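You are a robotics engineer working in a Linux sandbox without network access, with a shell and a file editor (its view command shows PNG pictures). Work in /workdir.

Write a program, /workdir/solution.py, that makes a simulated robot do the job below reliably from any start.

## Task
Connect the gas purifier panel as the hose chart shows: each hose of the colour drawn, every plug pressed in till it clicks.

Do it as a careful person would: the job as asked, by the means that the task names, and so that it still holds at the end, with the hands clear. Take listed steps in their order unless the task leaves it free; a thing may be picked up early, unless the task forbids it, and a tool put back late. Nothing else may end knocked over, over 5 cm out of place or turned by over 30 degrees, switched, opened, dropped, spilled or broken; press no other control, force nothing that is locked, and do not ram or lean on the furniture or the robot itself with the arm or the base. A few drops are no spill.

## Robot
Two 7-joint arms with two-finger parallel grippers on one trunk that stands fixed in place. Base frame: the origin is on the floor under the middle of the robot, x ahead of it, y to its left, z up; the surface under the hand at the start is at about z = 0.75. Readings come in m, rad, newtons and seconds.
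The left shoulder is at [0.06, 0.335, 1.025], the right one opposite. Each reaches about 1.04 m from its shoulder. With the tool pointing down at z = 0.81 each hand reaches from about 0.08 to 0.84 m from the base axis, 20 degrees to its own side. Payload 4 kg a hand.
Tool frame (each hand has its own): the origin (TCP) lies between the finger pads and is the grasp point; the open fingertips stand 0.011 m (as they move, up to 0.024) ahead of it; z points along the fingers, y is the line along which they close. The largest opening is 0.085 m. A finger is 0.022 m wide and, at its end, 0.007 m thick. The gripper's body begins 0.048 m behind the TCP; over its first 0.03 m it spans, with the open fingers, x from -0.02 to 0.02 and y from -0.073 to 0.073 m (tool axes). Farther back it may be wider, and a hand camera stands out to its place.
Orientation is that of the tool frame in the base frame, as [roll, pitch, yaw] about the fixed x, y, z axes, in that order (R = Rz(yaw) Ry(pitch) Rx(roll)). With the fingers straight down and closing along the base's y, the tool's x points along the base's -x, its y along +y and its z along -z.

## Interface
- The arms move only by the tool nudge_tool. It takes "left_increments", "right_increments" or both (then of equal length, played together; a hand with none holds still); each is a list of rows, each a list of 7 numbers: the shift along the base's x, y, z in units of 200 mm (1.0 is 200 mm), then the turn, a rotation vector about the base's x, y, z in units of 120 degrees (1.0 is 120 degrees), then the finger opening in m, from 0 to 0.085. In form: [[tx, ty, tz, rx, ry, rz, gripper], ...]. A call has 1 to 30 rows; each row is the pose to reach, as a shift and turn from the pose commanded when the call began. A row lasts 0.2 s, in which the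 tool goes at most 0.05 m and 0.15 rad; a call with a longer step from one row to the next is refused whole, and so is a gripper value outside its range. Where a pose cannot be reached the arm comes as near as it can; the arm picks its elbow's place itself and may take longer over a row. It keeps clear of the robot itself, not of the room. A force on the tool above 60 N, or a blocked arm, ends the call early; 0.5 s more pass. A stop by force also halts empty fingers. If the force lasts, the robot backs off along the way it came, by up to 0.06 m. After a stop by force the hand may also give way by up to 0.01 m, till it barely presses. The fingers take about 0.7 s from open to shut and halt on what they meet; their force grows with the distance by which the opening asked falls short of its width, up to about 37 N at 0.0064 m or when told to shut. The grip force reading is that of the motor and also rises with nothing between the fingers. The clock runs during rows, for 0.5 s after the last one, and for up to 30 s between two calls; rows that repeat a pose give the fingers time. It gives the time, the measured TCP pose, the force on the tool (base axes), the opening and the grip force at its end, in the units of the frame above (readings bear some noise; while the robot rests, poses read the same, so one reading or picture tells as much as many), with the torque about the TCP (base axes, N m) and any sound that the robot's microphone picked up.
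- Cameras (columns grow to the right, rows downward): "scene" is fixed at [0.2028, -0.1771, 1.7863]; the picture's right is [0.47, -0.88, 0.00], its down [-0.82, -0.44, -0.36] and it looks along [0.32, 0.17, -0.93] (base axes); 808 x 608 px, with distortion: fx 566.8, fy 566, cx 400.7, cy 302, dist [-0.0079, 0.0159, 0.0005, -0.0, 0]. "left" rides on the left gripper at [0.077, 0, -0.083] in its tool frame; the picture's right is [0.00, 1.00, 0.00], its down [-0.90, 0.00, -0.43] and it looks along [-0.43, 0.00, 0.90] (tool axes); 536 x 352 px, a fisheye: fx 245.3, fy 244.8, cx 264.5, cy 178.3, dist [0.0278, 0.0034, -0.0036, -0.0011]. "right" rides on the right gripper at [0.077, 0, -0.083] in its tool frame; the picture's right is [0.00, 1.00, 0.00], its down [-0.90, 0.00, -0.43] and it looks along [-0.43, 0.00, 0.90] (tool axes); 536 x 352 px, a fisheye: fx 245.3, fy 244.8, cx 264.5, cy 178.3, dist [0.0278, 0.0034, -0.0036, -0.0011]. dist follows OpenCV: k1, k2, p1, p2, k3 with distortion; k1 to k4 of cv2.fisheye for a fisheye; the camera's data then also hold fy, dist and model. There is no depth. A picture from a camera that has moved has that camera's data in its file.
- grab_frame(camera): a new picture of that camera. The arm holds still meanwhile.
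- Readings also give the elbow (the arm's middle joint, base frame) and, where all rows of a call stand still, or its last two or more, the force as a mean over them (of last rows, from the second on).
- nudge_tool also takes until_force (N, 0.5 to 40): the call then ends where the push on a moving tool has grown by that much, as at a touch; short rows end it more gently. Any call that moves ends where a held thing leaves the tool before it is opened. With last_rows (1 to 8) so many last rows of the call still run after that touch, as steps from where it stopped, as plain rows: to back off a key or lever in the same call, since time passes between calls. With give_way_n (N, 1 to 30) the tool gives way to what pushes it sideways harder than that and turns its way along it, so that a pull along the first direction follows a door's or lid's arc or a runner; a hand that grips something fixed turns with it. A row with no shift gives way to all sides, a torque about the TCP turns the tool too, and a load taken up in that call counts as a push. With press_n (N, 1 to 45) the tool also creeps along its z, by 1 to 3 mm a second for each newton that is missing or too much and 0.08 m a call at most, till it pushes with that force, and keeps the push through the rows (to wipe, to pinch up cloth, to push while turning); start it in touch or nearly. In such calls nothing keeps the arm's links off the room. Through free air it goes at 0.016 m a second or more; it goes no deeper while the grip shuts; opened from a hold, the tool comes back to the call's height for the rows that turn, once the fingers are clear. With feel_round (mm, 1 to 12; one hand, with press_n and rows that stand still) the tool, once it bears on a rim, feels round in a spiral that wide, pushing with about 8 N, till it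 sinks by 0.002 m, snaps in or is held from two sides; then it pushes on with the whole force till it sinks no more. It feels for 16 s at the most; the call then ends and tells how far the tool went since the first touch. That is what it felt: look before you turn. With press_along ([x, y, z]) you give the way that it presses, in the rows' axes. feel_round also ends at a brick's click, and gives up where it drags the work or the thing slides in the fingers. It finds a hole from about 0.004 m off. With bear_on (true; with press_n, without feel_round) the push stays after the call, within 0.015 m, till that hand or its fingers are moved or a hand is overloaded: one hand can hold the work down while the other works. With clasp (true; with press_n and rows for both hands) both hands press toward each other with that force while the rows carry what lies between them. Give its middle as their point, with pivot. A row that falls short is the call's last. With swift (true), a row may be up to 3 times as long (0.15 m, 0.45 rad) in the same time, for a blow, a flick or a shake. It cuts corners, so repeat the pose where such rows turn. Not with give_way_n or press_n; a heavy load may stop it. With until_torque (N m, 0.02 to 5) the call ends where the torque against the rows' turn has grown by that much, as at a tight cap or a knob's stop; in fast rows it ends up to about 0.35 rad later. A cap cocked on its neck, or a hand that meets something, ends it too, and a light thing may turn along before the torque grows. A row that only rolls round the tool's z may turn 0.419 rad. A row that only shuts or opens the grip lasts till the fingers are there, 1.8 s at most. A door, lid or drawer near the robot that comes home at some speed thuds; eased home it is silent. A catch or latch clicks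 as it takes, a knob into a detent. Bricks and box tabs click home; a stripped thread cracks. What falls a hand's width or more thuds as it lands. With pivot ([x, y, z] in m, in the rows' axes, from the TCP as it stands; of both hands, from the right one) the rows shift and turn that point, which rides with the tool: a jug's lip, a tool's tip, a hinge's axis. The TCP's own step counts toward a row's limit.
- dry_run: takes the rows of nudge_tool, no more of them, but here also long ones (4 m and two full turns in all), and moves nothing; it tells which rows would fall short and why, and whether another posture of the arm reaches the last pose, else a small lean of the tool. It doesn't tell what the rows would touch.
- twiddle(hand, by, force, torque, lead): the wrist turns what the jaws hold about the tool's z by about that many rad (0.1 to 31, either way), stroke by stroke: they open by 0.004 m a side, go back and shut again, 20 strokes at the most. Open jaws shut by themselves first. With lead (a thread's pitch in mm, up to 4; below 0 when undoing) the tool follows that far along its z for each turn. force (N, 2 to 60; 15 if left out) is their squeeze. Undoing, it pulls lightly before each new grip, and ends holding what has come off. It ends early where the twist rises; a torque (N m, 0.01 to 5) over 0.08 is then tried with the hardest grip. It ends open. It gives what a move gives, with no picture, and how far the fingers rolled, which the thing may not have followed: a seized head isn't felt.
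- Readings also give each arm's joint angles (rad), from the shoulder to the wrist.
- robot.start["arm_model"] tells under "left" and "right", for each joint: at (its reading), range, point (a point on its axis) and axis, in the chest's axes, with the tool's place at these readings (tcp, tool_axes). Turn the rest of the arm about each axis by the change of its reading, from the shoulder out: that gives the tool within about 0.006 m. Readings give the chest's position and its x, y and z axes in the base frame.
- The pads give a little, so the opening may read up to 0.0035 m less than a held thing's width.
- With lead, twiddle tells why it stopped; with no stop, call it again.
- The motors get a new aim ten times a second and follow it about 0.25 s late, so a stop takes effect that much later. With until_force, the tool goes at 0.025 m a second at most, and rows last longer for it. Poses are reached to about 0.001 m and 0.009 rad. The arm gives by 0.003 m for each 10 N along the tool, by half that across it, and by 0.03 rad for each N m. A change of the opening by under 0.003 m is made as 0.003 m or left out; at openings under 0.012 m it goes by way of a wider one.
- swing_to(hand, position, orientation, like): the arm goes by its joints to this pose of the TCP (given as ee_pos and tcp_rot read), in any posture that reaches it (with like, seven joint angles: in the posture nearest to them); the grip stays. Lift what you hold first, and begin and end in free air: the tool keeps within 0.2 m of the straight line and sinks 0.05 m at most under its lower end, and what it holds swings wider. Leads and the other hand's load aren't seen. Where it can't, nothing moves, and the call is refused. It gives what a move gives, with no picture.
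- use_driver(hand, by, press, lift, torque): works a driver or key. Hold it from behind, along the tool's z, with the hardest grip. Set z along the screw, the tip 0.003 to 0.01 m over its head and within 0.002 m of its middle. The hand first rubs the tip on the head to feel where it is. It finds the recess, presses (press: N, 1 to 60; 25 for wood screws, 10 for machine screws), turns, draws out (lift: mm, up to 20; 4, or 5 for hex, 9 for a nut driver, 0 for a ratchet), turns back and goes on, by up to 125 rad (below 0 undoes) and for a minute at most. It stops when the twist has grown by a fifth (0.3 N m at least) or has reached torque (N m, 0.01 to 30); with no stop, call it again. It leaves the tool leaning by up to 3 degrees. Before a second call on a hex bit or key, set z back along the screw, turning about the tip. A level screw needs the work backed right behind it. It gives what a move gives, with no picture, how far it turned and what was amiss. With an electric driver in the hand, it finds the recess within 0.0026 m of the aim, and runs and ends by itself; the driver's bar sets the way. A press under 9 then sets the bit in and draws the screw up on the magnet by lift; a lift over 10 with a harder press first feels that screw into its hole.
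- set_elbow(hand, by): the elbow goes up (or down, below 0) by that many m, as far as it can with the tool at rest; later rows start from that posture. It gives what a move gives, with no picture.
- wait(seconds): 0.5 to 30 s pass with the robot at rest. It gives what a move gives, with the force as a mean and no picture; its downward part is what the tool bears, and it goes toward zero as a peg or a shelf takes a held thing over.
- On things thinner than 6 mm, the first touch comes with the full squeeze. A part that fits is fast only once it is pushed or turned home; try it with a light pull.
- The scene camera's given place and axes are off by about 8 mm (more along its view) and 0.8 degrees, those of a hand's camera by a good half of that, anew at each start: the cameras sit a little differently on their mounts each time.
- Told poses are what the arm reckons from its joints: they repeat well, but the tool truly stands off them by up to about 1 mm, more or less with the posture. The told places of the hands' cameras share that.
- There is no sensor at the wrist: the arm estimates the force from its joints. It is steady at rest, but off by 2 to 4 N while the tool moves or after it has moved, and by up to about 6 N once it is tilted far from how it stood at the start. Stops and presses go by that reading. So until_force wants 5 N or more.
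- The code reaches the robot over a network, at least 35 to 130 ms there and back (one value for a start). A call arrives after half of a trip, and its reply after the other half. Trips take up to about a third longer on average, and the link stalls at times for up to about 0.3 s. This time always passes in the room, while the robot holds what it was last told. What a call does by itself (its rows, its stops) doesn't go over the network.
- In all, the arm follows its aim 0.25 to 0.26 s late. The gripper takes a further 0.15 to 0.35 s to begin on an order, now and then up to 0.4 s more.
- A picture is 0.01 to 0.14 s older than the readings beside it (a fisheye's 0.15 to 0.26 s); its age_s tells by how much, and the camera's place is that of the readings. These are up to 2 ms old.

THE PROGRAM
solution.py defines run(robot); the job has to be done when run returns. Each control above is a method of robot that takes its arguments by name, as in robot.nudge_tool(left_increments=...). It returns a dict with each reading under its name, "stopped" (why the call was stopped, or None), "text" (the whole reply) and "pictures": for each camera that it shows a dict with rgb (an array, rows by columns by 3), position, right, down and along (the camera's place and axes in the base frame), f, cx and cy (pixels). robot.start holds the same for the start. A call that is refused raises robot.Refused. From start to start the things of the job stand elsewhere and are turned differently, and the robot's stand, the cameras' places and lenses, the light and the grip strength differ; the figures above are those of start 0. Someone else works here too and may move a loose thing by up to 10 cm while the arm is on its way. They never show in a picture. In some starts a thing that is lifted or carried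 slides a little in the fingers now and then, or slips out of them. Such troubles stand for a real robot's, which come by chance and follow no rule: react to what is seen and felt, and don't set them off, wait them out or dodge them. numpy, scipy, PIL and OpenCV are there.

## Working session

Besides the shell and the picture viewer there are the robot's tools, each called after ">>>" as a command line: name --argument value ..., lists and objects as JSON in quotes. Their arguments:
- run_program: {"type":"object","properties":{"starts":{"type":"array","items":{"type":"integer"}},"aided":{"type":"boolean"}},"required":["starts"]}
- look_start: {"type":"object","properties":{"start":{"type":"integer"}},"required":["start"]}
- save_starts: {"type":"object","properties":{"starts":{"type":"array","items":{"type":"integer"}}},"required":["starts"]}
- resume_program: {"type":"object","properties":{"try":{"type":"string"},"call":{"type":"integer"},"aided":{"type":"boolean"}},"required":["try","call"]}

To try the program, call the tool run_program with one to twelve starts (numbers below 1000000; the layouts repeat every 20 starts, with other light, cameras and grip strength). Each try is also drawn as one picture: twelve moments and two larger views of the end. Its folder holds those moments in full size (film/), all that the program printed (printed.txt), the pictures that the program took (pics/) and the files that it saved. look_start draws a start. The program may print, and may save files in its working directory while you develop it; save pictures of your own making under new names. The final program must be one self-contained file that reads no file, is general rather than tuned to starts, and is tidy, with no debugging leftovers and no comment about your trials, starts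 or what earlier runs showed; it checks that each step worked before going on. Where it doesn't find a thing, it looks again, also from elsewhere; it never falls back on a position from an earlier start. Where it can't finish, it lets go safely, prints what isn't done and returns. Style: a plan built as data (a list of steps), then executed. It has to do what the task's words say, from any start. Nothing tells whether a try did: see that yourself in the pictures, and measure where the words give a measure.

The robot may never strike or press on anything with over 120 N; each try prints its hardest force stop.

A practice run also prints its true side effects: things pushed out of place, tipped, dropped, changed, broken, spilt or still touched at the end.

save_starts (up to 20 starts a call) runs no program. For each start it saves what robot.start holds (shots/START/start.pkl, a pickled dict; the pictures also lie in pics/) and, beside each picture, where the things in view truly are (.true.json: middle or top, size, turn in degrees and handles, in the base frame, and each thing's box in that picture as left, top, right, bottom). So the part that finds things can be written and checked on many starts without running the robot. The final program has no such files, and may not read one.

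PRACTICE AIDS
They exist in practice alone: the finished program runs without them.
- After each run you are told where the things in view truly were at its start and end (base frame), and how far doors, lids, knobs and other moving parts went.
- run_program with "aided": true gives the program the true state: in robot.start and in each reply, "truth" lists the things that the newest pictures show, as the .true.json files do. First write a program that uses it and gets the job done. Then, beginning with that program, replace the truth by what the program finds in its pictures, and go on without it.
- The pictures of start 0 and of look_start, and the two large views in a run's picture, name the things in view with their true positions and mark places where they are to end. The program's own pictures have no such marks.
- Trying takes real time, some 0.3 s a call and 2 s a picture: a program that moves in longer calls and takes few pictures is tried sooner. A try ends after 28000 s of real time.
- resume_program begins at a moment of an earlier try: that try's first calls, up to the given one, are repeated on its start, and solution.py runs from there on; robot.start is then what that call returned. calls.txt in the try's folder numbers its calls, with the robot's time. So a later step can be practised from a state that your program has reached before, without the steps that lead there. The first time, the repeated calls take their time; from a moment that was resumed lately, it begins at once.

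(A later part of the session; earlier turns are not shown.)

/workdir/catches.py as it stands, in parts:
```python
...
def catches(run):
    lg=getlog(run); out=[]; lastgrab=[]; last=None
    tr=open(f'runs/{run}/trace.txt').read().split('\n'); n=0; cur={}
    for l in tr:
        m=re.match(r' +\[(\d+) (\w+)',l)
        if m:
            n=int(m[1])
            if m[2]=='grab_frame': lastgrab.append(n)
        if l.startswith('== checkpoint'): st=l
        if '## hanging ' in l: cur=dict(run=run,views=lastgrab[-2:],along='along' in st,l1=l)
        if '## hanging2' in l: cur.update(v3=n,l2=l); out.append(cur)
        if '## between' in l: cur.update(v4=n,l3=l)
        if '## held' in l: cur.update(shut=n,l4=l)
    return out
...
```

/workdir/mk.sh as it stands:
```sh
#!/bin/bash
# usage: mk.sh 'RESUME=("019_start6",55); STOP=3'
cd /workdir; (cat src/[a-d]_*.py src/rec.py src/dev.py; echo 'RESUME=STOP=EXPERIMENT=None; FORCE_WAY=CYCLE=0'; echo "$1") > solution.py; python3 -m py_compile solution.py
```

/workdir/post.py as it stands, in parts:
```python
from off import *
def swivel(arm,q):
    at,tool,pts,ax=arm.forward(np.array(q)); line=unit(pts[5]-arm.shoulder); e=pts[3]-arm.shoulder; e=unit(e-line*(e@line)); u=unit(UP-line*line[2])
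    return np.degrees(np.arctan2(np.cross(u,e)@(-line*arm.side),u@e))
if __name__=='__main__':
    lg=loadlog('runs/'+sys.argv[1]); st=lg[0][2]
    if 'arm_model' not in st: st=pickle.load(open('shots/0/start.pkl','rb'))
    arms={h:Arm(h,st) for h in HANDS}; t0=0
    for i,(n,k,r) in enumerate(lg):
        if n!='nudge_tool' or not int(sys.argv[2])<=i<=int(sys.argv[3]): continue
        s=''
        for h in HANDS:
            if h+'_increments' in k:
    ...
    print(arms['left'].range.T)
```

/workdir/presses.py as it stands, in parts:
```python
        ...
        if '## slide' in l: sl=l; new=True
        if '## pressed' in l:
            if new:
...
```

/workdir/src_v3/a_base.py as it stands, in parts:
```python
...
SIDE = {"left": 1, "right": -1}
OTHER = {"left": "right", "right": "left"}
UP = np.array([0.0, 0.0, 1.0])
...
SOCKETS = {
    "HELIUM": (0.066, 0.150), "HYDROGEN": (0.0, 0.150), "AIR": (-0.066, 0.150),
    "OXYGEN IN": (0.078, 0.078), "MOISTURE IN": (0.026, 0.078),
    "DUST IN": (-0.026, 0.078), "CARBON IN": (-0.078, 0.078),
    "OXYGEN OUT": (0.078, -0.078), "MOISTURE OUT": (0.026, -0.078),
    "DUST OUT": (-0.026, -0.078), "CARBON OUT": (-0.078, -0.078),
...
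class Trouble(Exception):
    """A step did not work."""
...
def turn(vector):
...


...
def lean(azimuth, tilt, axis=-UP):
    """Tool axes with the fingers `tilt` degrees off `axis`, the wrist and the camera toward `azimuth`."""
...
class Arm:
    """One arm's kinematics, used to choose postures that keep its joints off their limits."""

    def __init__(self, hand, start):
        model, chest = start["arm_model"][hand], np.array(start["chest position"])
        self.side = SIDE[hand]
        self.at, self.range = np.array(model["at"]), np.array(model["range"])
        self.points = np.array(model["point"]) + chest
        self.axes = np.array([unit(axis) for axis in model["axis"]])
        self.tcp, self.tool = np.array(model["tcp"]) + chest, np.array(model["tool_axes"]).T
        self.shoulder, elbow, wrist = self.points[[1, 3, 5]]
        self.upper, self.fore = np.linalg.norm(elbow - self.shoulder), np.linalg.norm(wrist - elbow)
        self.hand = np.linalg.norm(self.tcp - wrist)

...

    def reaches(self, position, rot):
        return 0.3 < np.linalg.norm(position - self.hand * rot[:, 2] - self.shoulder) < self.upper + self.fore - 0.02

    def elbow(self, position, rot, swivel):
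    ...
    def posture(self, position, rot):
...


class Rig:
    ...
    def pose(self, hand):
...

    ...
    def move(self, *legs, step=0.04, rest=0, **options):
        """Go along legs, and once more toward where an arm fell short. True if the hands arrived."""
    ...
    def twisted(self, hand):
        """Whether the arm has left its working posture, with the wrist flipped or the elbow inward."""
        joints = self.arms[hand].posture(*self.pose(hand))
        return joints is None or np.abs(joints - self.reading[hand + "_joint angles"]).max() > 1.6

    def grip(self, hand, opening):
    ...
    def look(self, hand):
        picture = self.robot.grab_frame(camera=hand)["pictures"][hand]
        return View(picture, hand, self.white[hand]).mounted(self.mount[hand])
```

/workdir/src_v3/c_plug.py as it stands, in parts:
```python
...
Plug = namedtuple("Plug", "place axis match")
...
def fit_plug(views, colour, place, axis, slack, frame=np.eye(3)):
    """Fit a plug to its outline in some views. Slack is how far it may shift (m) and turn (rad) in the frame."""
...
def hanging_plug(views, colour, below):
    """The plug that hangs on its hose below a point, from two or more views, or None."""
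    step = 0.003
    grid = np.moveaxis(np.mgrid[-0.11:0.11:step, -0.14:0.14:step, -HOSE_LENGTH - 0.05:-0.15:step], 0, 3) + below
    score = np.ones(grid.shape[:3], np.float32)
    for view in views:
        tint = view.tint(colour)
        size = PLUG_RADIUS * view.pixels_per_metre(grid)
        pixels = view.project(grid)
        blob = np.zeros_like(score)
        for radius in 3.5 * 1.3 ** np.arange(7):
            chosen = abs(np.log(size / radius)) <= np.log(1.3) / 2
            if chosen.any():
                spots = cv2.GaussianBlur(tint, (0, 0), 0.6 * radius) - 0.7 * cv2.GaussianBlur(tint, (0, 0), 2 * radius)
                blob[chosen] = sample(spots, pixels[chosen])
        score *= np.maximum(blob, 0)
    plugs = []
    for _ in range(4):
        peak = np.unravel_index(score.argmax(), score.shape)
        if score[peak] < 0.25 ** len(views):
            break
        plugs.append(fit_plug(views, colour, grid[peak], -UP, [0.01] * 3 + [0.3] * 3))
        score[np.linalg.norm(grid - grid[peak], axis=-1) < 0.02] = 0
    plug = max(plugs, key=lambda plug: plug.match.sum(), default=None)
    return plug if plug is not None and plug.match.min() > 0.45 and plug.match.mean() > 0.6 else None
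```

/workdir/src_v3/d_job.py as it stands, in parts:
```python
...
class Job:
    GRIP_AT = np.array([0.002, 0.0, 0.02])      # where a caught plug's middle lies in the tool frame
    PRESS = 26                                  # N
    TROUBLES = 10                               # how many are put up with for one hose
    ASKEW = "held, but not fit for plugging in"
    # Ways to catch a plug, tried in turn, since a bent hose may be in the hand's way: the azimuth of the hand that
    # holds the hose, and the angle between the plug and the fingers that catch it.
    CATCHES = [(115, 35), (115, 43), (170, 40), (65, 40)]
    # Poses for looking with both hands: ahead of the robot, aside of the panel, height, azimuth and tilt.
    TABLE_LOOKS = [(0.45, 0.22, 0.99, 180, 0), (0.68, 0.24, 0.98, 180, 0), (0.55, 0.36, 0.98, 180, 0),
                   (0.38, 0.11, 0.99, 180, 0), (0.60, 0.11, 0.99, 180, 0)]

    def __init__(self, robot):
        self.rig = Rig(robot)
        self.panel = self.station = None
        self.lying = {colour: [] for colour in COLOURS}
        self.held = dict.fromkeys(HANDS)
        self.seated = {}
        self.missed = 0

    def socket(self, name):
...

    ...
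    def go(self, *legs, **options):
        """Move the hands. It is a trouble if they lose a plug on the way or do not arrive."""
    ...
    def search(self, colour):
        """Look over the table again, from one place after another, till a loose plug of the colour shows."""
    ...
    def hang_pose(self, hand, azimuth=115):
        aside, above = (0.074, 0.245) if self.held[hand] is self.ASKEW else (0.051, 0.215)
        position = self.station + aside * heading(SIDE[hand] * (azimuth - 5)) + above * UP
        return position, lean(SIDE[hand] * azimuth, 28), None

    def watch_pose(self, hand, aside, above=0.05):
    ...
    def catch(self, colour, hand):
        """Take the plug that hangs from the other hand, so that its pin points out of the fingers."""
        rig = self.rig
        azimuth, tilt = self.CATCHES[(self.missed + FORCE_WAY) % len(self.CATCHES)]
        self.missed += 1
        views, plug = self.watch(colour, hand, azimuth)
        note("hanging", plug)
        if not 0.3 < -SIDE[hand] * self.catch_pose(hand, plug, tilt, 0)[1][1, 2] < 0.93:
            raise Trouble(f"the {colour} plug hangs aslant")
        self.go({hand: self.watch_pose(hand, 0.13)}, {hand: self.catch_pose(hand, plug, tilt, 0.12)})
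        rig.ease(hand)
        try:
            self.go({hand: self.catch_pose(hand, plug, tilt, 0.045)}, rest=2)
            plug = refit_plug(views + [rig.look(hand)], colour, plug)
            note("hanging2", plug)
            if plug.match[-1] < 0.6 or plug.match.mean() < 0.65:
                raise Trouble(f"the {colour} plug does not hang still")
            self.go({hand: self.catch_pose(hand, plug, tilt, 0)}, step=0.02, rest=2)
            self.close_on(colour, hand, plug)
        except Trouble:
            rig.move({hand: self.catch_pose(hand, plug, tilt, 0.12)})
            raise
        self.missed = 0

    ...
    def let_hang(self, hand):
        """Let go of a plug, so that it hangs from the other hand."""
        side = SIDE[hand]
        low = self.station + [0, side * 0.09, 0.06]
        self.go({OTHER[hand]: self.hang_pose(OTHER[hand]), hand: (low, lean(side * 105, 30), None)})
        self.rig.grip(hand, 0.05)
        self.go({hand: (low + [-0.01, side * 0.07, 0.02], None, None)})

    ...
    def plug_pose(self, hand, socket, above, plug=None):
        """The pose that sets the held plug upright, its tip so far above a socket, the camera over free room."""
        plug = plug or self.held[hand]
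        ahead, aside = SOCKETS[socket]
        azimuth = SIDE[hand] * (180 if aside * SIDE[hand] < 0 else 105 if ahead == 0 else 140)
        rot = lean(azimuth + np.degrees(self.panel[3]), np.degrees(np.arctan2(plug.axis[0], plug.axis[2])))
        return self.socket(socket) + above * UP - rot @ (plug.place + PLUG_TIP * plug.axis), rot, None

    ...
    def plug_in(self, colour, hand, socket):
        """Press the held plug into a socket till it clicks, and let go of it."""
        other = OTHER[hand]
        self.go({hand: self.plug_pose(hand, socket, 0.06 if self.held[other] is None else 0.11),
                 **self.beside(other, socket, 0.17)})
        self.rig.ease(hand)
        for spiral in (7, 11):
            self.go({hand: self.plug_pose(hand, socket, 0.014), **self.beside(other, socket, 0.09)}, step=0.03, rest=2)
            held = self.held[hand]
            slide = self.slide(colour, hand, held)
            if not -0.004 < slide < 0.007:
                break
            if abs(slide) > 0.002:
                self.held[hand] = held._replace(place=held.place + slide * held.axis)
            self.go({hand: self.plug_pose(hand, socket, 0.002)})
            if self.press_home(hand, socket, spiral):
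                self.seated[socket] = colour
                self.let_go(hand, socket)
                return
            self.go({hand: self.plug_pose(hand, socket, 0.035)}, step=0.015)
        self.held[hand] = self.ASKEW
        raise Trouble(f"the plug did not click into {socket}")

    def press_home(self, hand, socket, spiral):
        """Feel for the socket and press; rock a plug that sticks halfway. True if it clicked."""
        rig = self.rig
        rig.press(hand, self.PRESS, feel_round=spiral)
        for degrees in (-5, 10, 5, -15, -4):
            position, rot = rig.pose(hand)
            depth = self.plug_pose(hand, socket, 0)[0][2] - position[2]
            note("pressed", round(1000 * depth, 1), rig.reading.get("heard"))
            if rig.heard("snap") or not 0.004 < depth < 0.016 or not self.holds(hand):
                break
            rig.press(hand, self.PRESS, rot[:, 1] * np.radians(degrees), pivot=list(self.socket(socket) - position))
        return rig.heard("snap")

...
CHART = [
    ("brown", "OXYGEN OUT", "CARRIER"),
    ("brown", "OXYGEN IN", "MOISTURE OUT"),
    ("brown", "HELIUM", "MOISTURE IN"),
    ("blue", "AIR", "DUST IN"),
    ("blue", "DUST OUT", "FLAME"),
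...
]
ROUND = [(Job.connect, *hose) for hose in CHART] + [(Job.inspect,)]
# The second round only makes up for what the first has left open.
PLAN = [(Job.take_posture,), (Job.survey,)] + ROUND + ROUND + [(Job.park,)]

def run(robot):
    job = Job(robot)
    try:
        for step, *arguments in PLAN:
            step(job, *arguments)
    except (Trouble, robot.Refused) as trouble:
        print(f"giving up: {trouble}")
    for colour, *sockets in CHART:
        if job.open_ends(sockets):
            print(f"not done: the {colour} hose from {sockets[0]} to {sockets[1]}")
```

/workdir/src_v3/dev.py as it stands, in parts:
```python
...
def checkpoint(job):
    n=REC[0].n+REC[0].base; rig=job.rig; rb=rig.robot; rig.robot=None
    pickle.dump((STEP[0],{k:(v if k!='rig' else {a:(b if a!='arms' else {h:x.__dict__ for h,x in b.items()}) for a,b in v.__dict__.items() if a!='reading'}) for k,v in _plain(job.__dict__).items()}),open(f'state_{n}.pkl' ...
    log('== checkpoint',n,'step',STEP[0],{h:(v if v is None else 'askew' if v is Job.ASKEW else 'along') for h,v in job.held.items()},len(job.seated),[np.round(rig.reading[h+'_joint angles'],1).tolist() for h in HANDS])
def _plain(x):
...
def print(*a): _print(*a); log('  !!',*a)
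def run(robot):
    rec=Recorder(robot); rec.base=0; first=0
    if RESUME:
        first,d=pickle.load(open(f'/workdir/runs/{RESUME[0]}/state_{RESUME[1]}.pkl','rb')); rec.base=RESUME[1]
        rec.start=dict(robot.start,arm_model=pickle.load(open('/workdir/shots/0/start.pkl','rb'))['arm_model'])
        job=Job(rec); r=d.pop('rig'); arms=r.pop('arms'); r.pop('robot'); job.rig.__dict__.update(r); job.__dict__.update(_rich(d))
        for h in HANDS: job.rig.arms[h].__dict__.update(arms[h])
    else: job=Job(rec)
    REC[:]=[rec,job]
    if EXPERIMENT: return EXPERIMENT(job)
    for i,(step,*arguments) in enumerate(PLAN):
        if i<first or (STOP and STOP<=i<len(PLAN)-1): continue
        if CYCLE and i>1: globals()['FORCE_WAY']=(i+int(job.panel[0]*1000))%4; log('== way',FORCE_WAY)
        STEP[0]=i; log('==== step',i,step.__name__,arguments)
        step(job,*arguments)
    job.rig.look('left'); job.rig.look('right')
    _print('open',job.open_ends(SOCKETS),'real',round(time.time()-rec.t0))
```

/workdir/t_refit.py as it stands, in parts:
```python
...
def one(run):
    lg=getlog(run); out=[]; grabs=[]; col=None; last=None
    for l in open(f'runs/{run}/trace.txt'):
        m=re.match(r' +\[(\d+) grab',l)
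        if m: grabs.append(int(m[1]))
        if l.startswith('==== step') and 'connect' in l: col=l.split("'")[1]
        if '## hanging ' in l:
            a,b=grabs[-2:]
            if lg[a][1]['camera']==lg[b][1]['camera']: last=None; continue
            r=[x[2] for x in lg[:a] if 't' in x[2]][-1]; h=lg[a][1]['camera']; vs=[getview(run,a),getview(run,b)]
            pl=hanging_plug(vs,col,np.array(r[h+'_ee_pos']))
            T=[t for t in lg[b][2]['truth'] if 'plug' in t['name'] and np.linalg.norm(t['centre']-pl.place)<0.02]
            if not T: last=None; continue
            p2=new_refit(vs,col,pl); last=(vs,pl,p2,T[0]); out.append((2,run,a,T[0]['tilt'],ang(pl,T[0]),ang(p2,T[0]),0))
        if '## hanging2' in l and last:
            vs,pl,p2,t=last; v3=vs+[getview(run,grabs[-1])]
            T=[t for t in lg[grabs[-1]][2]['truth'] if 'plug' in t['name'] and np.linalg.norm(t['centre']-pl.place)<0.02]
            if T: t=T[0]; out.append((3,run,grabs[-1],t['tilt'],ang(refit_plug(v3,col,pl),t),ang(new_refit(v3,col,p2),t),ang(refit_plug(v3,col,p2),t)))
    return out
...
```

```bash
cd /workdir && python3 - <<'E'
def sub(f,a,b,n=1):
    s=open(f).read(); assert s.count(a)==n,(a,s.count(a)); open(f,'w').write(s.replace(a,b))
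A,C,D='src/a_base.py','src/c_plug.py','src/d_job.py'
sub(A,'''    def reaches(self, position, rot):
        return 0.3 < np.linalg.norm(position - self.hand * rot[:, 2] - self.shoulder) < self.upper + self.fore - 0.02
''','''    def stretch(self, position, rot):
        """How far the wrist lies from the shoulder."""
        return np.linalg.norm(position - self.hand * rot[:, 2] - self.shoulder)

    def reaches(self, position, rot):
        return self.CRAMPED < self.stretch(position, rot) < self.upper + self.fore - 0.02
''')
sub(A,'''limits."""

    def __init__(self, hand, start):''','''limits."""

    CRAMPED = 0.3       # m from wrist to shoulder, under which the elbow nears its limit

    def __init__(self, hand, start):''')
sub(A,'''        joints = self.arms[hand].posture(*self.pose(hand))
        return joints is None or np.abs(joints - self.reading[hand + "_joint angles"]).max() > 1.6
''','''        joints, wanted = self.reading[hand + "_joint angles"], self.arms[hand].posture(*self.pose(hand))
        return wanted is None or joints[1] < 0.1 or np.abs(wanted - joints).max() > 1.6
''')
sub(C,'''        plugs.append(fit_plug(views, colour, grid[peak], -UP, [0.01] * 3 + [0.3] * 3))
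''','''        plug = Plug(grid[peak], -UP, None)
        for _ in range(3):
            plug = fit_plug(views, colour, plug.place, plug.axis, [0.01] * 3 + [0.3] * 3)
            if plug.axis[2] < -np.cos(np.radians(10)) and plug.match.min() > 0.8:
                break
        plugs.append(plug)
''')
sub(D,'''    TROUBLES = 10                               # how many are put up with for one hose
''','''    TROUBLES = 7                                # how many are put up with before a hose is laid down again
''')
sub(D,'''    CATCHES = [(115, 35), (115, 43), (170, 40), (65, 40)]''','''    CATCHES = [(115, 35), (115, 42), (45, 37), (185, 37), (5, 37)]''')
sub(D,'''    # Ways to catch a plug, tried in turn, since a bent hose may be in the hand's way: the azimuth of the hand that
    # holds the hose, and the angle between the plug and the fingers that catch it.''','''    # Ways to catch a plug, tried in turn, since a bent hose may be in the hand's way: the azimuth that the hand which
    # holds the hose is rolled to, and the angle between the plug and the fingers that catch it.''')
sub(D,'''        return position, lean(SIDE[hand] * azimuth, 28), None
''','''        return position, lean(SIDE[hand] * 115, 28) @ turn([0, 0, SIDE[hand] * np.radians(115 - azimuth)]), None
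''')
sub(D,'''        self.go({OTHER[hand]: self.hang_pose(OTHER[hand]), hand: (low, lean(side * 105, 30), None)})
''','''        self.rig.move({OTHER[hand]: self.hang_pose(OTHER[hand]), hand: (low, lean(side * 105, 30), None)})
''')
sub(D,'''        plug = plug or self.held[hand]
        ahead, aside = SOCKETS[socket]
        azimuth = SIDE[hand] * (180 if aside * SIDE[hand] < 0 else 105 if ahead == 0 else 140)
        rot = lean(azimuth + np.degrees(self.panel[3]), np.degrees(np.arctan2(plug.axis[0], plug.axis[2])))
        return''','''        plug, arm = plug or self.held[hand], self.rig.arms[hand]
        ahead, aside = SOCKETS[socket] * np.array([1, SIDE[hand]])
        azimuths = (180,) if aside < 0 else (140, 180, 120) if aside < 0.1 else (140, 105) if ahead > 0 else (105,)
        tilt = np.degrees(np.arctan2(plug.axis[0], plug.axis[2])) - self.YIELD
        rot = max((lean(SIDE[hand] * azimuth + np.degrees(self.panel[3]), tilt) for azimuth in azimuths),
                  key=lambda rot: min(arm.stretch(self.socket(socket) + 0.03 * UP, rot), arm.CRAMPED))
        return''')
sub(D,'''    PRESS = 26                                  # N
''','''    PRESS = 26                                  # N
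    YIELD = 1.5                                 # degrees that the hand tips over under that force
''')
sub(D,"for degrees in (-5, 10, 5, -15, -4):","for degrees in (5, 4, -13, -5):")
sub(D,'''            if not -0.004 < slide < 0.007:
                break
''','''            if not -0.004 < slide < 0.007:
                self.held[hand] = self.ASKEW
                raise Trouble(f"the {colour} plug has shifted in the fingers")
''')
sub(D,'''ROUND = [(Job.connect, *hose) for hose in CHART] + [(Job.inspect,)]
# The second round only makes up for what the first has left open.
''','''# A step to connect does nothing where the hose is in already, so the repeats only make up for what is left open.
ROUND = [(Job.connect, *hose) for hose in CHART for _ in range(2)] + [(Job.inspect,)]
''')
sub(D,'''    try:
        for step, *arguments in PLAN:
            step(job, *arguments)
    except (Trouble, robot.Refused) as trouble:
        print(f"giving up: {trouble}")
''','''    for step, *arguments in PLAN:
        try:
            step(job, *arguments)
        except (Trouble, robot.Refused) as trouble:
            print(f"{step.__name__}: {trouble}")
            if job.station is None:
                break
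''')
sub('src/dev.py','''        step(job,*arguments)
''','''        try: step(job,*arguments)
        except (Trouble,rec.Refused) as e: print('STEP FAILED',step.__name__,e)
''')
sub('src/dev.py',"(i+int(job.panel[0]*1000))%4","(i//2+int(job.panel[0]*1000))%3+2")
E
cat > fin.py <<'E'
"""build the clean program"""
import re,glob
s=''.join(open(f).read() for f in sorted(glob.glob('src/[a-d]_*.py')))
out=[];depth=0
for l in s.split('\n'):
    if depth or re.match(r'\s*(note|checkpoint)\(',l):
        depth+=l.count('(')-l.count(')'); continue
    out.append(l)
s='\n'.join(out).replace('(self.missed + FORCE_WAY)','self.missed')
open('solution.py','w').write(s)
print(len(out),'lines; long:',[i+1 for i,l in enumerate(out) if len(l)>120])
E
python3 fin.py; python3 names.py; ./mk.sh 'CYCLE=1'; python3 names.py
```

```text
1026 lines; long: []
unused local leg path
unused local k path
unused local at play
unused local tool play
unused local noise find_panel
unused local within calibrate
unused local sockets misfit
unused local spots white_of
unused local sight refit_plug
unused local side crowding
unused local along crowding
unused local free put_down
unused globals {'_', 'run'}
unused local leg path
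unused local k path
unused local at play
unused local tool play
unused local noise find_panel
unused local within calibrate
unused local sockets misfit
unused local spots white_of
unused local sight refit_plug
unused local side crowding
unused local along crowding
unused local free put_down
unused local ti note
unused local h note
unused globals {'_', 'traceback', 'run', 'os'}
unused Recorder __getattr__
```

>>> run_program --starts '[23,27,22,36]' --aided true

```text
start 23: the program ran to its end; ended at 849 s after 510 calls; force stops 0; side effects: none; picture: runs/025_start23/film.png
truly, at the start (base frame, m): brown gas hose middle [0.526, 0.02, 0.753]; brown hose plug middle [0.466, 0.081, 0.758], turned -122.0 degrees; brown hose plug middle [0.445, 0.047, 0.757], turned -122.0 degrees; brown gas hose middle [0.543, -0.323, 0.753]; brown hose plug middle [0.464, -0.356, 0.757], turned -54.0 degrees; brown hose plug middle [0.488, -0.389, 0.757], turned -54.0 degrees; brown gas hose middle [0.791, -0.39, 0.753]; brown hose plug middle [0.707, -0.376, 0.758], turned -86.0 degrees; brown hose plug middle [0.709, -0.416, 0.757], turned -87.0 degrees; red gas hose middle [0.627, 0.192, 0.753]; red hose plug middle [0.558, 0.244, 0.757], turned -113.0 degrees; red hose plug middle [0.543, 0.207, 0.757], turned -114.0 degrees; red gas hose middle [0.815, -0.301, 0.753]; red hose plug middle [0.73, -0.291, 0.757], turned -81.0 degrees; red hose plug middle [0.736, -0.331, 0.757], turned -82.0 degrees; blue gas hose middle [0.789, 0.175, 0.753]
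truly, at the end (base frame, m): brown gas hose middle [0.667, 0.052, 0.82]; brown hose plug middle [0.649, 0.004, 0.801], turned -164.0 degrees; brown hose plug middle [0.69, 0.076, 0.801], turned 156.0 degrees; brown gas hose middle [0.701, -0.082, 0.859]; brown hose plug middle [0.701, 0.003, 0.801], turned -63.0 degrees; brown hose plug middle [0.647, -0.152, 0.801], turned -135.0 degrees; brown gas hose middle [0.735, -0.196, 0.852]; brown hose plug middle [0.699, -0.152, 0.801], turned -103.0 degrees; brown hose plug middle [0.686, -0.224, 0.801], turned -144.0 degrees; red gas hose middle [0.598, 0.032, 0.875]; red hose plug middle [0.624, 0.077, 0.801], turned -25.0 degrees; red hose plug middle [0.545, 0.005, 0.801], turned 164.0 degrees; red gas hose middle [0.61, -0.163, 0.841]; red hose plug middle [0.543, -0.151, 0.801], turned 166.0 degrees; red hose plug middle [0.62, -0.224, 0.801], turned -2.0 degrees; blue gas hose middle [0.617, 0.043, 0.82]
OXYGEN OUT to CARRIER: the brown plug gave way to the hand
HELIUM to MOISTURE IN: the brown plug gave way to the hand
HELIUM to MOISTURE IN: the plug did not click into HELIUM
AIR to DUST IN: the blue plug gave way to the hand
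CARBON OUT to FUEL: the red plug gave way to the hand
open [] real 1289

start 27: the program ran to its end; ended at 1224 s after 734 calls; force stops 0; side effects: none; picture: runs/025_start27/film.png
truly, at the start (base frame, m): brown gas hose middle [0.656, 0.189, 0.753]; brown hose plug middle [0.58, 0.228, 0.757], turned -104.0 degrees; brown hose plug middle [0.571, 0.19, 0.757], turned -104.0 degrees; brown gas hose middle [0.636, -0.373, 0.753]; brown hose plug middle [0.573, -0.315, 0.757], turned -119.0 degrees; brown hose plug middle [0.553, -0.35, 0.757], turned -119.0 degrees; brown gas hose middle [0.807, -0.386, 0.753]; brown hose plug middle [0.75, -0.322, 0.757], turned -125.0 degrees; brown hose plug middle [0.727, -0.355, 0.757], turned -125.0 degrees; red gas hose middle [0.532, 0.287, 0.753]; red hose plug middle [0.448, 0.299, 0.757], turned -85.0 degrees; red hose plug middle [0.451, 0.259, 0.757], turned -85.0 degrees; red gas hose middle [0.729, -0.186, 0.753]; red hose plug middle [0.673, -0.127, 0.757], turned -90.0 degrees; red hose plug middle [0.673, -0.167, 0.757], turned -90.0 degrees; blue gas hose middle [0.789, 0.25, 0.753]
truly, at the end (base frame, m): brown gas hose middle [0.584, -0.032, 0.868]; brown hose plug middle [0.592, 0.049, 0.801], turned -35.0 degrees; brown hose plug middle [0.543, -0.108, 0.801], turned -121.0 degrees; brown gas hose middle [0.565, 0.096, 0.819]; brown hose plug middle [0.578, 0.121, 0.801], turned 17.0 degrees; brown hose plug middle [0.54, 0.048, 0.801], turned 45.0 degrees; brown gas hose middle [0.624, -0.148, 0.826]; brown hose plug middle [0.584, -0.179, 0.801], turned -176.0 degrees; brown hose plug middle [0.595, -0.107, 0.801], turned -16.0 degrees; red gas hose middle [0.476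, -0.132, 0.878]; red hose plug middle [0.518, -0.18, 0.801], turned 126.0 degrees; red hose plug middle [0.439, -0.11, 0.801], turned 101.0 degrees; red gas hose middle [0.499, 0.066, 0.844]; red hose plug middle [0.513, 0.12, 0.801], turned 180.0 degrees; red hose plug middle [0.436, 0.047, 0.801], turned -58.0 degrees; blue gas hose middle [0.505, 0.086, 0.829]
OXYGEN OUT to CARRIER: the brown plug gave way to the hand
HELIUM to MOISTURE IN: the brown plug gave way to the hand
HELIUM to MOISTURE IN: a hand did not get to its place (out of reach)
HELIUM to MOISTURE IN: a hand did not get to its place (out of reach)
HELIUM to MOISTURE IN: a hand did not get to its place (out of reach)
HELIUM to MOISTURE IN: a hand did not get to its place (out of reach)
HELIUM to MOISTURE IN: the brown plug gave way to the hand
HELIUM to MOISTURE IN: a hand did not get to its place (out of reach)
HELIUM to MOISTURE IN: something is in the way of the fingers at the brown plug
HELIUM to MOISTURE IN: something is in the way of the fingers at the brown plug
HELIUM to MOISTURE IN: something is in the way of the fingers at the brown plug
HELIUM to MOISTURE IN: something is in the way of the fingers at the brown plug
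HELIUM to MOISTURE IN: something is in the way of the fingers at the brown plug
AIR to DUST IN: the blue plug gave way to the hand
DUST OUT to FLAME: the blue plug hangs aslant
HYDROGEN to CARBON IN: the red plug hangs aslant
HYDROGEN to CARBON IN: the red plug hangs aslant
HYDROGEN to CARBON IN: the red plug hangs aslant
HYDROGEN to CARBON IN: the red plug gave way to the hand
HYDROGEN to CARBON IN: the red plug hangs aslant
HYDROGEN to CARBON IN: the red plug gave way to the hand
HYDROGEN to CARBON IN: the red plug hangs aslant
HYDROGEN to CARBON IN: the red plug hangs aslant
HYDROGEN to CARBON IN: a hand did not get to its place (out of reach)
HYDROGEN to CARBON IN: a hand did not get to its place (out of reach)
HYDROGEN to CARBON IN: a hand did not get to its place (out of reach)
HYDROGEN to CARBON IN: a hand did not get to its place (out of reach)
HYDROGEN to CARBON IN: no red plug is to be seen hanging
open [] real 1746

start 22: the program ran to its end; ended at 4672 s after 2464 calls; force stops 0; side effects: hose blue6 is still touched; picture: runs/025_start22/film.png
truly, at the start (base frame, m): brown gas hose middle [0.423, 0.17, 0.753]; brown hose plug middle [0.347, 0.208, 0.758], turned -102.0 degrees; brown hose plug middle [0.338, 0.169, 0.758], turned -104.0 degrees; brown gas hose middle [0.443, -0.239, 0.753]; brown hose plug middle [0.363, -0.208, 0.757], turned -98.0 degrees; brown hose plug middle [0.358, -0.248, 0.757], turned -98.0 degrees; brown gas hose middle [0.807, -0.288, 0.753]; brown hose plug middle [0.729, -0.254, 0.757], turned -100.0 degrees; brown hose plug middle [0.722, -0.293, 0.757], turned -101.0 degrees; red gas hose middle [0.471, 0.329, 0.753]; red hose plug middle [0.391, 0.3, 0.757], turned -56.0 degrees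; red hose plug middle [0.413, 0.266, 0.757], turned -56.0 degrees; red gas hose middle [0.75, -0.225, 0.753]; red hose plug middle [0.67, -0.204, 0.757], turned -98.0 degrees; red hose plug middle [0.664, -0.244, 0.757], turned -99.0 degrees; blue gas hose middle [0.827, 0.273, 0.787]
truly, at the end (base frame, m): brown gas hose middle [0.28, -0.106, 0.757]; brown hose plug middle [0.356, -0.087, 0.758], turned 174.0 degrees; brown hose plug middle [0.311, -0.073, 0.757], turned -136.0 degrees; brown gas hose middle [0.598, -0.098, 0.88]; brown hose plug middle [0.581, -0.13, 0.801], turned 93.0 degrees; brown hose plug middle [0.587, -0.057, 0.801], turned -152.0 degrees; brown gas hose middle [0.413, -0.093, 0.788]; brown hose plug middle [0.39, -0.105, 0.76], turned 9.0 degrees; brown hose plug middle [0.507, -0.037, 0.803], turned 124.0 degrees; red gas hose middle [0.395, -0.008, 0.789]; red hose plug middle [0.454, 0.033, 0.815], turned -107.0 degrees; red hose plug middle [0.455, -0.023, 0.803], turned -64.0 degrees; red gas hose middle [0.495, -0.069, 0.848]; red hose plug middle [0.432, -0.067, 0.801], turned -156.0 degrees; red hose plug middle [0.514, -0.134, 0.801], turned 17.0 degrees; blue gas hose middle [0.327, -0.143, 0.769]
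lant
AIR to DUST IN: the plug did not click into DUST IN
AIR to DUST IN: the plug did not click into DUST IN
AIR to DUST IN: the plug did not click into DUST IN
AIR to DUST IN: the plug did not click into DUST IN
AIR to DUST IN: the plug did not click into DUST IN
AIR to DUST IN: the plug did not click into DUST IN
AIR to DUST IN: the plug did not click into DUST IN
DUST OUT to FLAME: the blue plug is no longer where it was
DUST OUT to FLAME: no blue plug is to be seen hanging
DUST OUT to FLAME: the blue plug hangs aslant
DUST OUT to FLAME: no blue plug is to be seen hanging
DUST OUT to FLAME: the blue plug is no longer where it was
DUST OUT to FLAME: something is in the way of the fingers at the blue plug
DUST OUT to FLAME: something is in the way of the fingers at the blue plug
DUST OUT to FLAME: something is in the way of the fingers at the blue plug
DUST OUT to FLAME: something is in the way of the fingers at the blue plug
DUST OUT to FLAME: something is in the way of the fingers at the blue plug
DUST OUT to FLAME: something is in the way of the fingers at the blue plug
DUST OUT to FLAME: something is in the way of the fingers at the blue plug
DUST OUT to FLAME: no blue plug is to be seen hanging
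DUST OUT to FLAME: no blue plug is to be seen hanging
HYDROGEN to CARBON IN: something is in the way of the fingers at the red plug
HYDROGEN to CARBON IN: something is in the way of the fingers at the red plug
HYDROGEN to CARBON IN: something is in the way of the fingers at the red plug
HYDROGEN to CARBON IN: something is in the way of the fingers at the red plug
HYDROGEN to CARBON IN: something is in the way of the fingers at the red plug
HYDROGEN to CARBON IN: something is in the way of the fingers at the red plug
HYDROGEN to CARBON IN: something is in the way of the fingers at the red plug
HYDROGEN to CARBON IN: something is in the way of the fingers at the red plug
HYDROGEN to CARBON IN: something is in the way of the fingers at the red plug
HYDROGEN to CARBON IN: something is in the way of the fingers at the red plug
HYDROGEN to CARBON IN: something is in the way of the fingers at the red plug
HYDROGEN to CARBON IN: something is in the way of the fingers at the red plug
HYDROGEN to CARBON IN: something is in the way of the fingers at the red plug
HYDROGEN to CARBON IN: something is in the way of the fingers at the red plug
open ['HELIUM', 'HYDROGEN', 'AIR', 'OXYGEN IN', 'MOISTURE IN', 'DUST IN', 'CARBON IN', 'MOISTURE OUT', 'DUST OUT', 'FLAME'] real 8802

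start 36: the program ran to its end; ended at 1699 s after 894 calls; force stops 1, the hardest at 73 N; side effects: none; picture: runs/025_start36/film.png
truly, at the start (base frame, m): brown gas hose middle [0.516, 0.205, 0.753]; brown hose plug middle [0.435, 0.23, 0.757], turned -94.0 degrees; brown hose plug middle [0.432, 0.191, 0.757], turned -94.0 degrees; brown gas hose middle [0.455, -0.292, 0.755]; brown hose plug middle [0.378, -0.261, 0.757], turned -64.0 degrees; brown hose plug middle [0.395, -0.297, 0.757], turned -65.0 degrees; brown gas hose middle [0.802, -0.35, 0.753]; brown hose plug middle [0.719, -0.329, 0.757], turned -90.0 degrees; brown hose plug middle [0.719, -0.369, 0.757], turned -91.0 degrees; red gas hose middle [0.663, 0.289, 0.753]; red hose plug middle [0.589, 0.31, 0.757], turned -91.0 degrees; red hose plug middle [0.589, 0.27, 0.757], turned -91.0 degrees; red gas hose middle [0.753, -0.19, 0.753]; red hose plug middle [0.695, -0.139, 0.757], turned -77.0 degrees; red hose plug middle [0.705, -0.178, 0.757], turned -77.0 degrees; blue gas hose middle [0.781, 0.255, 0.753]
truly, at the end (base frame, m): brown gas hose middle [0.579, -0.024, 0.868]; brown hose plug middle [0.582, 0.057, 0.801], turned -38.0 degrees; brown hose plug middle [0.541, -0.102, 0.801], turned -115.0 degrees; brown gas hose middle [0.337, -0.068, 0.77]; brown hose plug middle [0.374, -0.096, 0.762], turned -49.0 degrees; brown hose plug middle [0.281, -0.075, 0.758], turned -14.0 degrees; brown gas hose middle [0.626, -0.142, 0.836]; brown hose plug middle [0.587, -0.171, 0.801], turned 114.0 degrees; brown hose plug middle [0.593, -0.098, 0.801], turned -15.0 degrees; red gas hose middle [0.47, -0.131, 0.872]; red hose plug middle [0.521, -0.175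, 0.801], turned 125.0 degrees; red hose plug middle [0.438, -0.11, 0.801], turned 114.0 degrees; red gas hose middle [0.473, 0.087, 0.826]; red hose plug middle [0.499, 0.124, 0.801], turned 46.0 degrees; red hose plug middle [0.426, 0.046, 0.801], turned -13.0 degrees; blue gas hose middle [0.491, 0.089, 0.821]
HELIUM to MOISTURE IN: no brown plug is to be seen hanging
HELIUM to MOISTURE IN: something is in the way of the fingers at the brown plug
HELIUM to MOISTURE IN: something is in the way of the fingers at the brown plug
HELIUM to MOISTURE IN: something is in the way of the fingers at the brown plug
HELIUM to MOISTURE IN: something is in the way of the fingers at the brown plug
HELIUM to MOISTURE IN: something is in the way of the fingers at the brown plug
HELIUM to MOISTURE IN: something is in the way of the fingers at the brown plug
HELIUM to MOISTURE IN: no brown plug is to be seen hanging
HELIUM to MOISTURE IN: the brown plug hangs aslant
HELIUM to MOISTURE IN: a hand did not get to its place (out of reach)
HELIUM to MOISTURE IN: a hand did not get to its place (out of reach)
HELIUM to MOISTURE IN: a hand did not get to its place (out of reach)
HELIUM to MOISTURE IN: a hand did not get to its place (out of reach)
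HELIUM to MOISTURE IN: the brown plug hangs aslant
HYDROGEN to CARBON IN: the red plug hangs aslant
HYDROGEN to CARBON IN: the red plug hangs aslant
HYDROGEN to CARBON IN: the red plug hangs aslant
HYDROGEN to CARBON IN: the red plug hangs aslant
HELIUM to MOISTURE IN: no brown plug is to be seen hanging
HELIUM to MOISTURE IN: the brown plug does not hang still
HELIUM to MOISTURE IN: the brown plug hangs aslant
HELIUM to MOISTURE IN: the brown plug does not hang still
HELIUM to MOISTURE IN: the brown plug does not hang still
HELIUM to MOISTURE IN: the brown plug hangs aslant
HELIUM to MOISTURE IN: the brown plug hangs aslant
HELIUM to MOISTURE IN: the brown plug is no longer where it was
HELIUM to MOISTURE IN: no brown plug is to be seen hanging
HELIUM to MOISTURE IN: something is in the way of the fingers at the brown plug
HELIUM to MOISTURE IN: the brown plug does not hang still
HELIUM to MOISTURE IN: the brown plug hangs aslant
HELIUM to MOISTURE IN: no brown plug is to be seen hanging
HELIUM to MOISTURE IN: no brown plug is to be seen hanging
open ['HELIUM', 'MOISTURE IN'] real 2399
```

```bash
cd /workdir; cat > ev.py <<'E'
"""compact event list: ev.py RUN from_call to_call"""
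import re,sys
run,a,b=sys.argv[1],int(sys.argv[2]),int(sys.argv[3]); n=0; pics=[]; out=[]
for l in open(f'runs/{run}/trace.txt'):
    m=re.match(r' +\[(\d+) (\w+)',l)
    if m:
        n=int(m[1])
        if not a<=n<=b: continue
        if m[2]=='grab_frame': pics.append(f'{n}{l.split()[-2][0]}')
        elif re.search(r'out of reach|STOP|stop|thud|slip|left the',l):
            w=re.search(r"\['(.*)",l); w=w[1] if w else l; w=re.sub(r'hand out of reach, approached as far as the arm can: row \d+ |\(1 is at the shoulder\)','',w)
            out.append(f'{n}:{w[:90].strip()}')
        continue
    if not a<=n<=b: continue
    if l.startswith('===='): out.append('\n'+l.strip()[5:].replace("'",''))
    elif l.startswith('== way'): out.append(l.strip()[3:])
    elif l.startswith('== check'): out.append('\n c'+l.split()[2]+' '+''.join(x[1] if x!='None' else '-' for x in re.findall(r"(None|'as|'al)",l)[:2] and [y if y=='None' else y[1:] for y in re.findall(r"(None|'as|'al)",l)[:2]]))
    elif '!!' in l: out.append(' '.join(pics)+' !!'+l.split(': ',1)[-1].strip()[:45]); pics=[]
    elif re.search(r'## (lying|hanging2?) ',l):
        m=re.search(r'## (\w+) (\[.*?\]) tilt (\S+)',l); tt=re.search(r'truetilt (\d+)',l)
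        out.append(' '.join(pics)+f" {m[1][0]}{m[1][7:]}{m[2].replace(' ','')} t{float(m[3]):.0f}/{tt[1] if tt else '?'}"); pics=[]
    elif '## pressed' in l: out.append('p'+l.split()[2]+('*' if 'snap' in l else '')); pics=[]
    elif '## held' in l: out.append('held'); pics=[]
    elif '## untwist' in l: out.append('untwist')
print(' '.join(out))
E
python3 ev.py 025_start22 0 260
```

```text
step 0 take_posture [] 
step 1 survey [] way 3 
step 2 connect [brown, OXYGEN OUT, CARRIER] 
 c17 -- 4l 5r 7l 8r 10l 11r 13l 14r 16l 17r 19r l[0.724,-0.293,0.757] t90/90 
 c23 -s 26r 27l h[0.431,0.022,0.916] t7/5 30l h2[0.43,0.021,0.914] t6/6 held 
 c37 ls 
 c40 l- 35l 36r 37l 43l 44r h[0.431,0.028,0.919] t18/16 48r h2[0.432,0.028,0.919] t16/16 50r 51l !!the brown plug gave way to the hand 
 c53 l- 54:left (row 17: joint 5, 7 at its end ; short by 0.002 m and 0.087 rad)'] ] 55:left (row 1: joint 5, 7 at its end ; short by 0.004 m and 0.122 rad)'] ]  !!a hand did not get to its place (out of reach 
 c55 l- 56:left (row 1: joint 5, 7 at its end ; short by 0.003 m and 0.14 rad)'] ] 57:left (row 1: joint 5, 7 at its end ; short by 0.003 m and 0.14 rad)'] ]  !!a hand did not get to its place (out of reach 
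 c57 l- 58:left (row 1: joint 5, 7 at its end ; short by 0.003 m and 0.14 rad)'] ] 59:left (row 1: joint 5, 7 at its end ; short by 0.003 m and 0.14 rad)'] ]  !!a hand did not get to its place (out of reach 
 c59 l- 60:left (row 1: joint 5, 7 at its end ; short by 0.003 m and 0.14 rad)'] ] 61:left (row 1: joint 5, 7 at its end ; short by 0.003 m and 0.14 rad)'] ]  !!a hand did not get to its place (out of reach 
 c61 l- 64l 65r h[0.426,0.031,0.917] t15/14 68r h2[0.427,0.03,0.918] t16/14 70r 71l !!the brown plug gave way to the hand 
 c73 l- 74:left (row 17: joint 5, 7 at its end ; short by 0.002 m and 0.087 rad)'] ] 75:left (row 1: joint 5, 7 at its end ; short by 0.004 m and 0.122 rad)'] ]  !!a hand did not get to its place (out of reach 76:left (row 1: joint 5, 7 at its end ; short by 0.008 m and 0.14 rad)'] ] 77:left (row 1: joint 5, 7 at its end ; short by 0.008 m and 0.14 rad)'] ] 78:left (row 1: joint 5, 7 at its end ; short by 0.02 m and 0.122 rad)'] ] 79:left (row 1: joint 5, 7 at its end ; short by 0.02 m and 0.122 rad)'] ] 80:heard: thud'] ] way 3 
step 3 connect [brown, OXYGEN OUT, CARRIER] 
 c80 -- untwist 83r l[0.366,-0.208,0.757] t90/90 
 c87 -s 90r 91l h[0.449,0.001,0.933] t5/7 94l h2[0.45,0.002,0.933] t3/7 96l 97r !!the brown plug gave way to the hand 
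 c99 -s 102r 103l h[0.449,0.001,0.932] t5/7 106l h2[0.449,0.001,0.932] t3/7 held 
 c113 ls 
 c116 l- 111l 112r 113l 119l 120r h[0.432,0.006,0.933] t12/11 123r h2[0.433,0.006,0.933] t14/11 held 
 c130 ll 135:the left tool went since the first touch: [-0.0014, -0.0004, -0.0051]', 'stopped in row 5 p7.3 p11.4* 
 c140 -l 146:the right tool went since the first touch: [-0.0007, -0.0011, -0.0119]', 'heard: snap', 's p13.1* way 4 
step 4 connect [brown, OXYGEN IN, MOISTURE OUT] 
 c149 -- 151l l[0.347,0.209,0.757] t90/91 
 c155 s- 158l 159r 162l 163r h[0.456,0.018,0.926] t16/18 166r h2[0.457,0.017,0.926] t18/18 held 
 c173 sl 
 c176 -l 171r 172l 173r 179r 180l h[0.443,0.036,0.919] t19/18 183l h2[0.444,0.037,0.922] t19/18  !!the brown plug does not hang still 
 c185 -l 188r 189l h[0.448,-0.011,0.935] t14/17 192l h2[0.45,-0.008,0.937] t14/17 held 
 c199 ll p-0.6 p2.9  !!the plug did not click into OXYGEN IN 
 c211 sl 
 c214 -l 217r 218l 220l h[0.443,0.034,0.924] t30/25 223l h2[0.444,0.035,0.925] t27/25 held 
 c230 ll p1.9 p2.3  !!the plug did not click into OXYGEN IN 
 c245 sl 
 c248 -l 251r 252l h[0.443,0.03,0.923] t24/23 255l h2[0.443,0.03,0.923] t23/23 held
```

```bash
cd /workdir && python3 post.py 025_start22 20 62 | grep -E '^(2[0-9]|3[0-9]|4[0-2]|54|56) ' | cut -c1-170; sed -n '/checkpoint 199/,/checkpoint 245/p' runs/025_start22/trace.txt | grep -E 'slide|grab' | cut -c1-170 | head -14
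```

```text
20 4  r [ 0.72 -0.29  0.81] az171 ln0 sw50 q[-0.2, 1.2, -0.9, 0.8, -2.3, -1.4, -0.6]
21 8  r [ 0.72 -0.29  0.78] az170 ln0 sw49 q[-0.2, 1.3, -0.9, 0.8, -2.3, -1.3, -0.6]
22 1  r [ 0.72 -0.29  0.78] az170 ln0 sw49 q[-0.2, 1.3, -0.9, 0.9, -2.3, -1.3, -0.6]
23 20  r [ 0.43 -0.29  1.18] az-130 ln25 sw63 q[-1.3, 0.6, -2.0, 1.6, -2.7, -1.4, 0.2]
24 12  l [0.56 0.04 0.98] az88 ln40 sw83 q[-0.4, 1.2, -1.7, 1.4, -2.3, -1.1, 0.6] r [0.36 0.01 1.17] az173 ln28 sw31 q[-0.6, 0.3, -1.7, 1.5, -2.8, -1.1, -1.2]
28 7  l [0.41 0.15 0.95] az99 ln30 sw67 q[-0.8, 0.9, -1.7, 2.1, -2.2, -0.8, 0.2]
29 4  l [0.42 0.08 0.94] az99 ln31 sw60 q[-0.6, 0.9, -1.6, 2.1, -2.2, -0.7, 0.0]
31 5  l [0.43 0.03 0.93] az101 ln31 sw62 q[-0.5, 1.0, -1.5, 1.9, -2.2, -0.8, 0.0]
34 1  l [0.43 0.03 0.93] az101 ln32 sw63 q[-0.5, 1.0, -1.5, 1.9, -2.2, -0.8, 0.0]
38 10  l [0.41 0.06 1.15] az115 ln28 sw55 q[-0.6, 0.6, -1.9, 1.6, -2.5, -1.2, -0.1] r [ 0.43 -0.08  0.99] az-105 ln30 sw72 q[-0.6, 1.0, -1.8, 1.9, -2.2, -1.0, -0.1]
39 1  r [ 0.43 -0.08  0.99] az-105 ln30 sw72 q[-0.6, 1.0, -1.8, 1.9, -2.2, -1.0, -0.1]
40 2  r [ 0.42 -0.15  1.01] az-105 ln30 sw79 q[-0.8, 1.0, -1.9, 2.0, -2.2, -1.1, 0.0]
41 12  l [0.38 0.01 1.15] az-173 ln28 sw38 q[-0.6, 0.4, -1.7, 1.6, -2.7, -1.1, -1.2] r [ 0.56 -0.03  0.98] az-88 ln40 sw91 q[-0.4, 1.3, -1.8, 1.4, -2.2, -1.2, 0.5]
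54 26  l [0.45 0.01 1.15] az-45 ln28 sw21 q[-0.3, 0.3, -1.1, 1.5, -3.1, -1.1, -3.1] r [ 0.52 -0.13  0.98] az-88 ln37 sw98 q[-0.6, 1.3, -1.9, 1.7, -2.1, -1.3, 0.4]
56 24  l [0.45 0.01 1.14] az-45 ln28 sw21 q[-0.3, 0.3, -1.1, 1.5, -3.1, -1.1, -3.1] r [ 0.53 -0.11  0.98] az-88 ln38 sw99 q[-0.6, 1.4, -1.9, 1.7, -2.0, -1.3, 0.4]
      [202 grab_frame t= real=458(+1.4) left ]
  ## slide [0.587, 0.099, 0.828] tilt 1.7 None inhand [1.9, -0.0, 20.8] 35.1 ERR [0.6, -0.4, 0.9] ang 1.6 truetilt 2 slide 1.9 far 9.1 match 0.69
      [207 grab_frame t= real=510(+0.9) left ]
  ## slide [0.587, 0.098, 0.829] tilt 1.5 None inhand [1.9, -0.0, 20.8] 35.1 ERR [0.4, -0.9, 0.2] ang 3.1 truetilt 4 slide 3.4 far 17.3 match 0.64
      [217 grab_frame t= real=573(+0.8) right ]
      [218 grab_frame t= real=574(+0.7) left ]
      [220 grab_frame t= real=577(+0.8) left ]
      [223 grab_frame t= real=583(+0.8) left ]
      [225 grab_frame t= real=586(+0.7) left ]
      [226 grab_frame t= real=587(+0.7) right ]
      [228 grab_frame t= real=589(+0.7) left ]
      [229 grab_frame t= real=590(+0.6) right ]
      [230 grab_frame t= real=591(+0.7) left ]
  ## slide [0.445, 0.035, 0.925] tilt 27.2 None inhand [1.6, -0.0, 19.7] 36.8 ERR [-0.7, 0.9, 1.4] ang 13.6 truetilt 25 slide 0.6 far 9.0 match 0.64
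```

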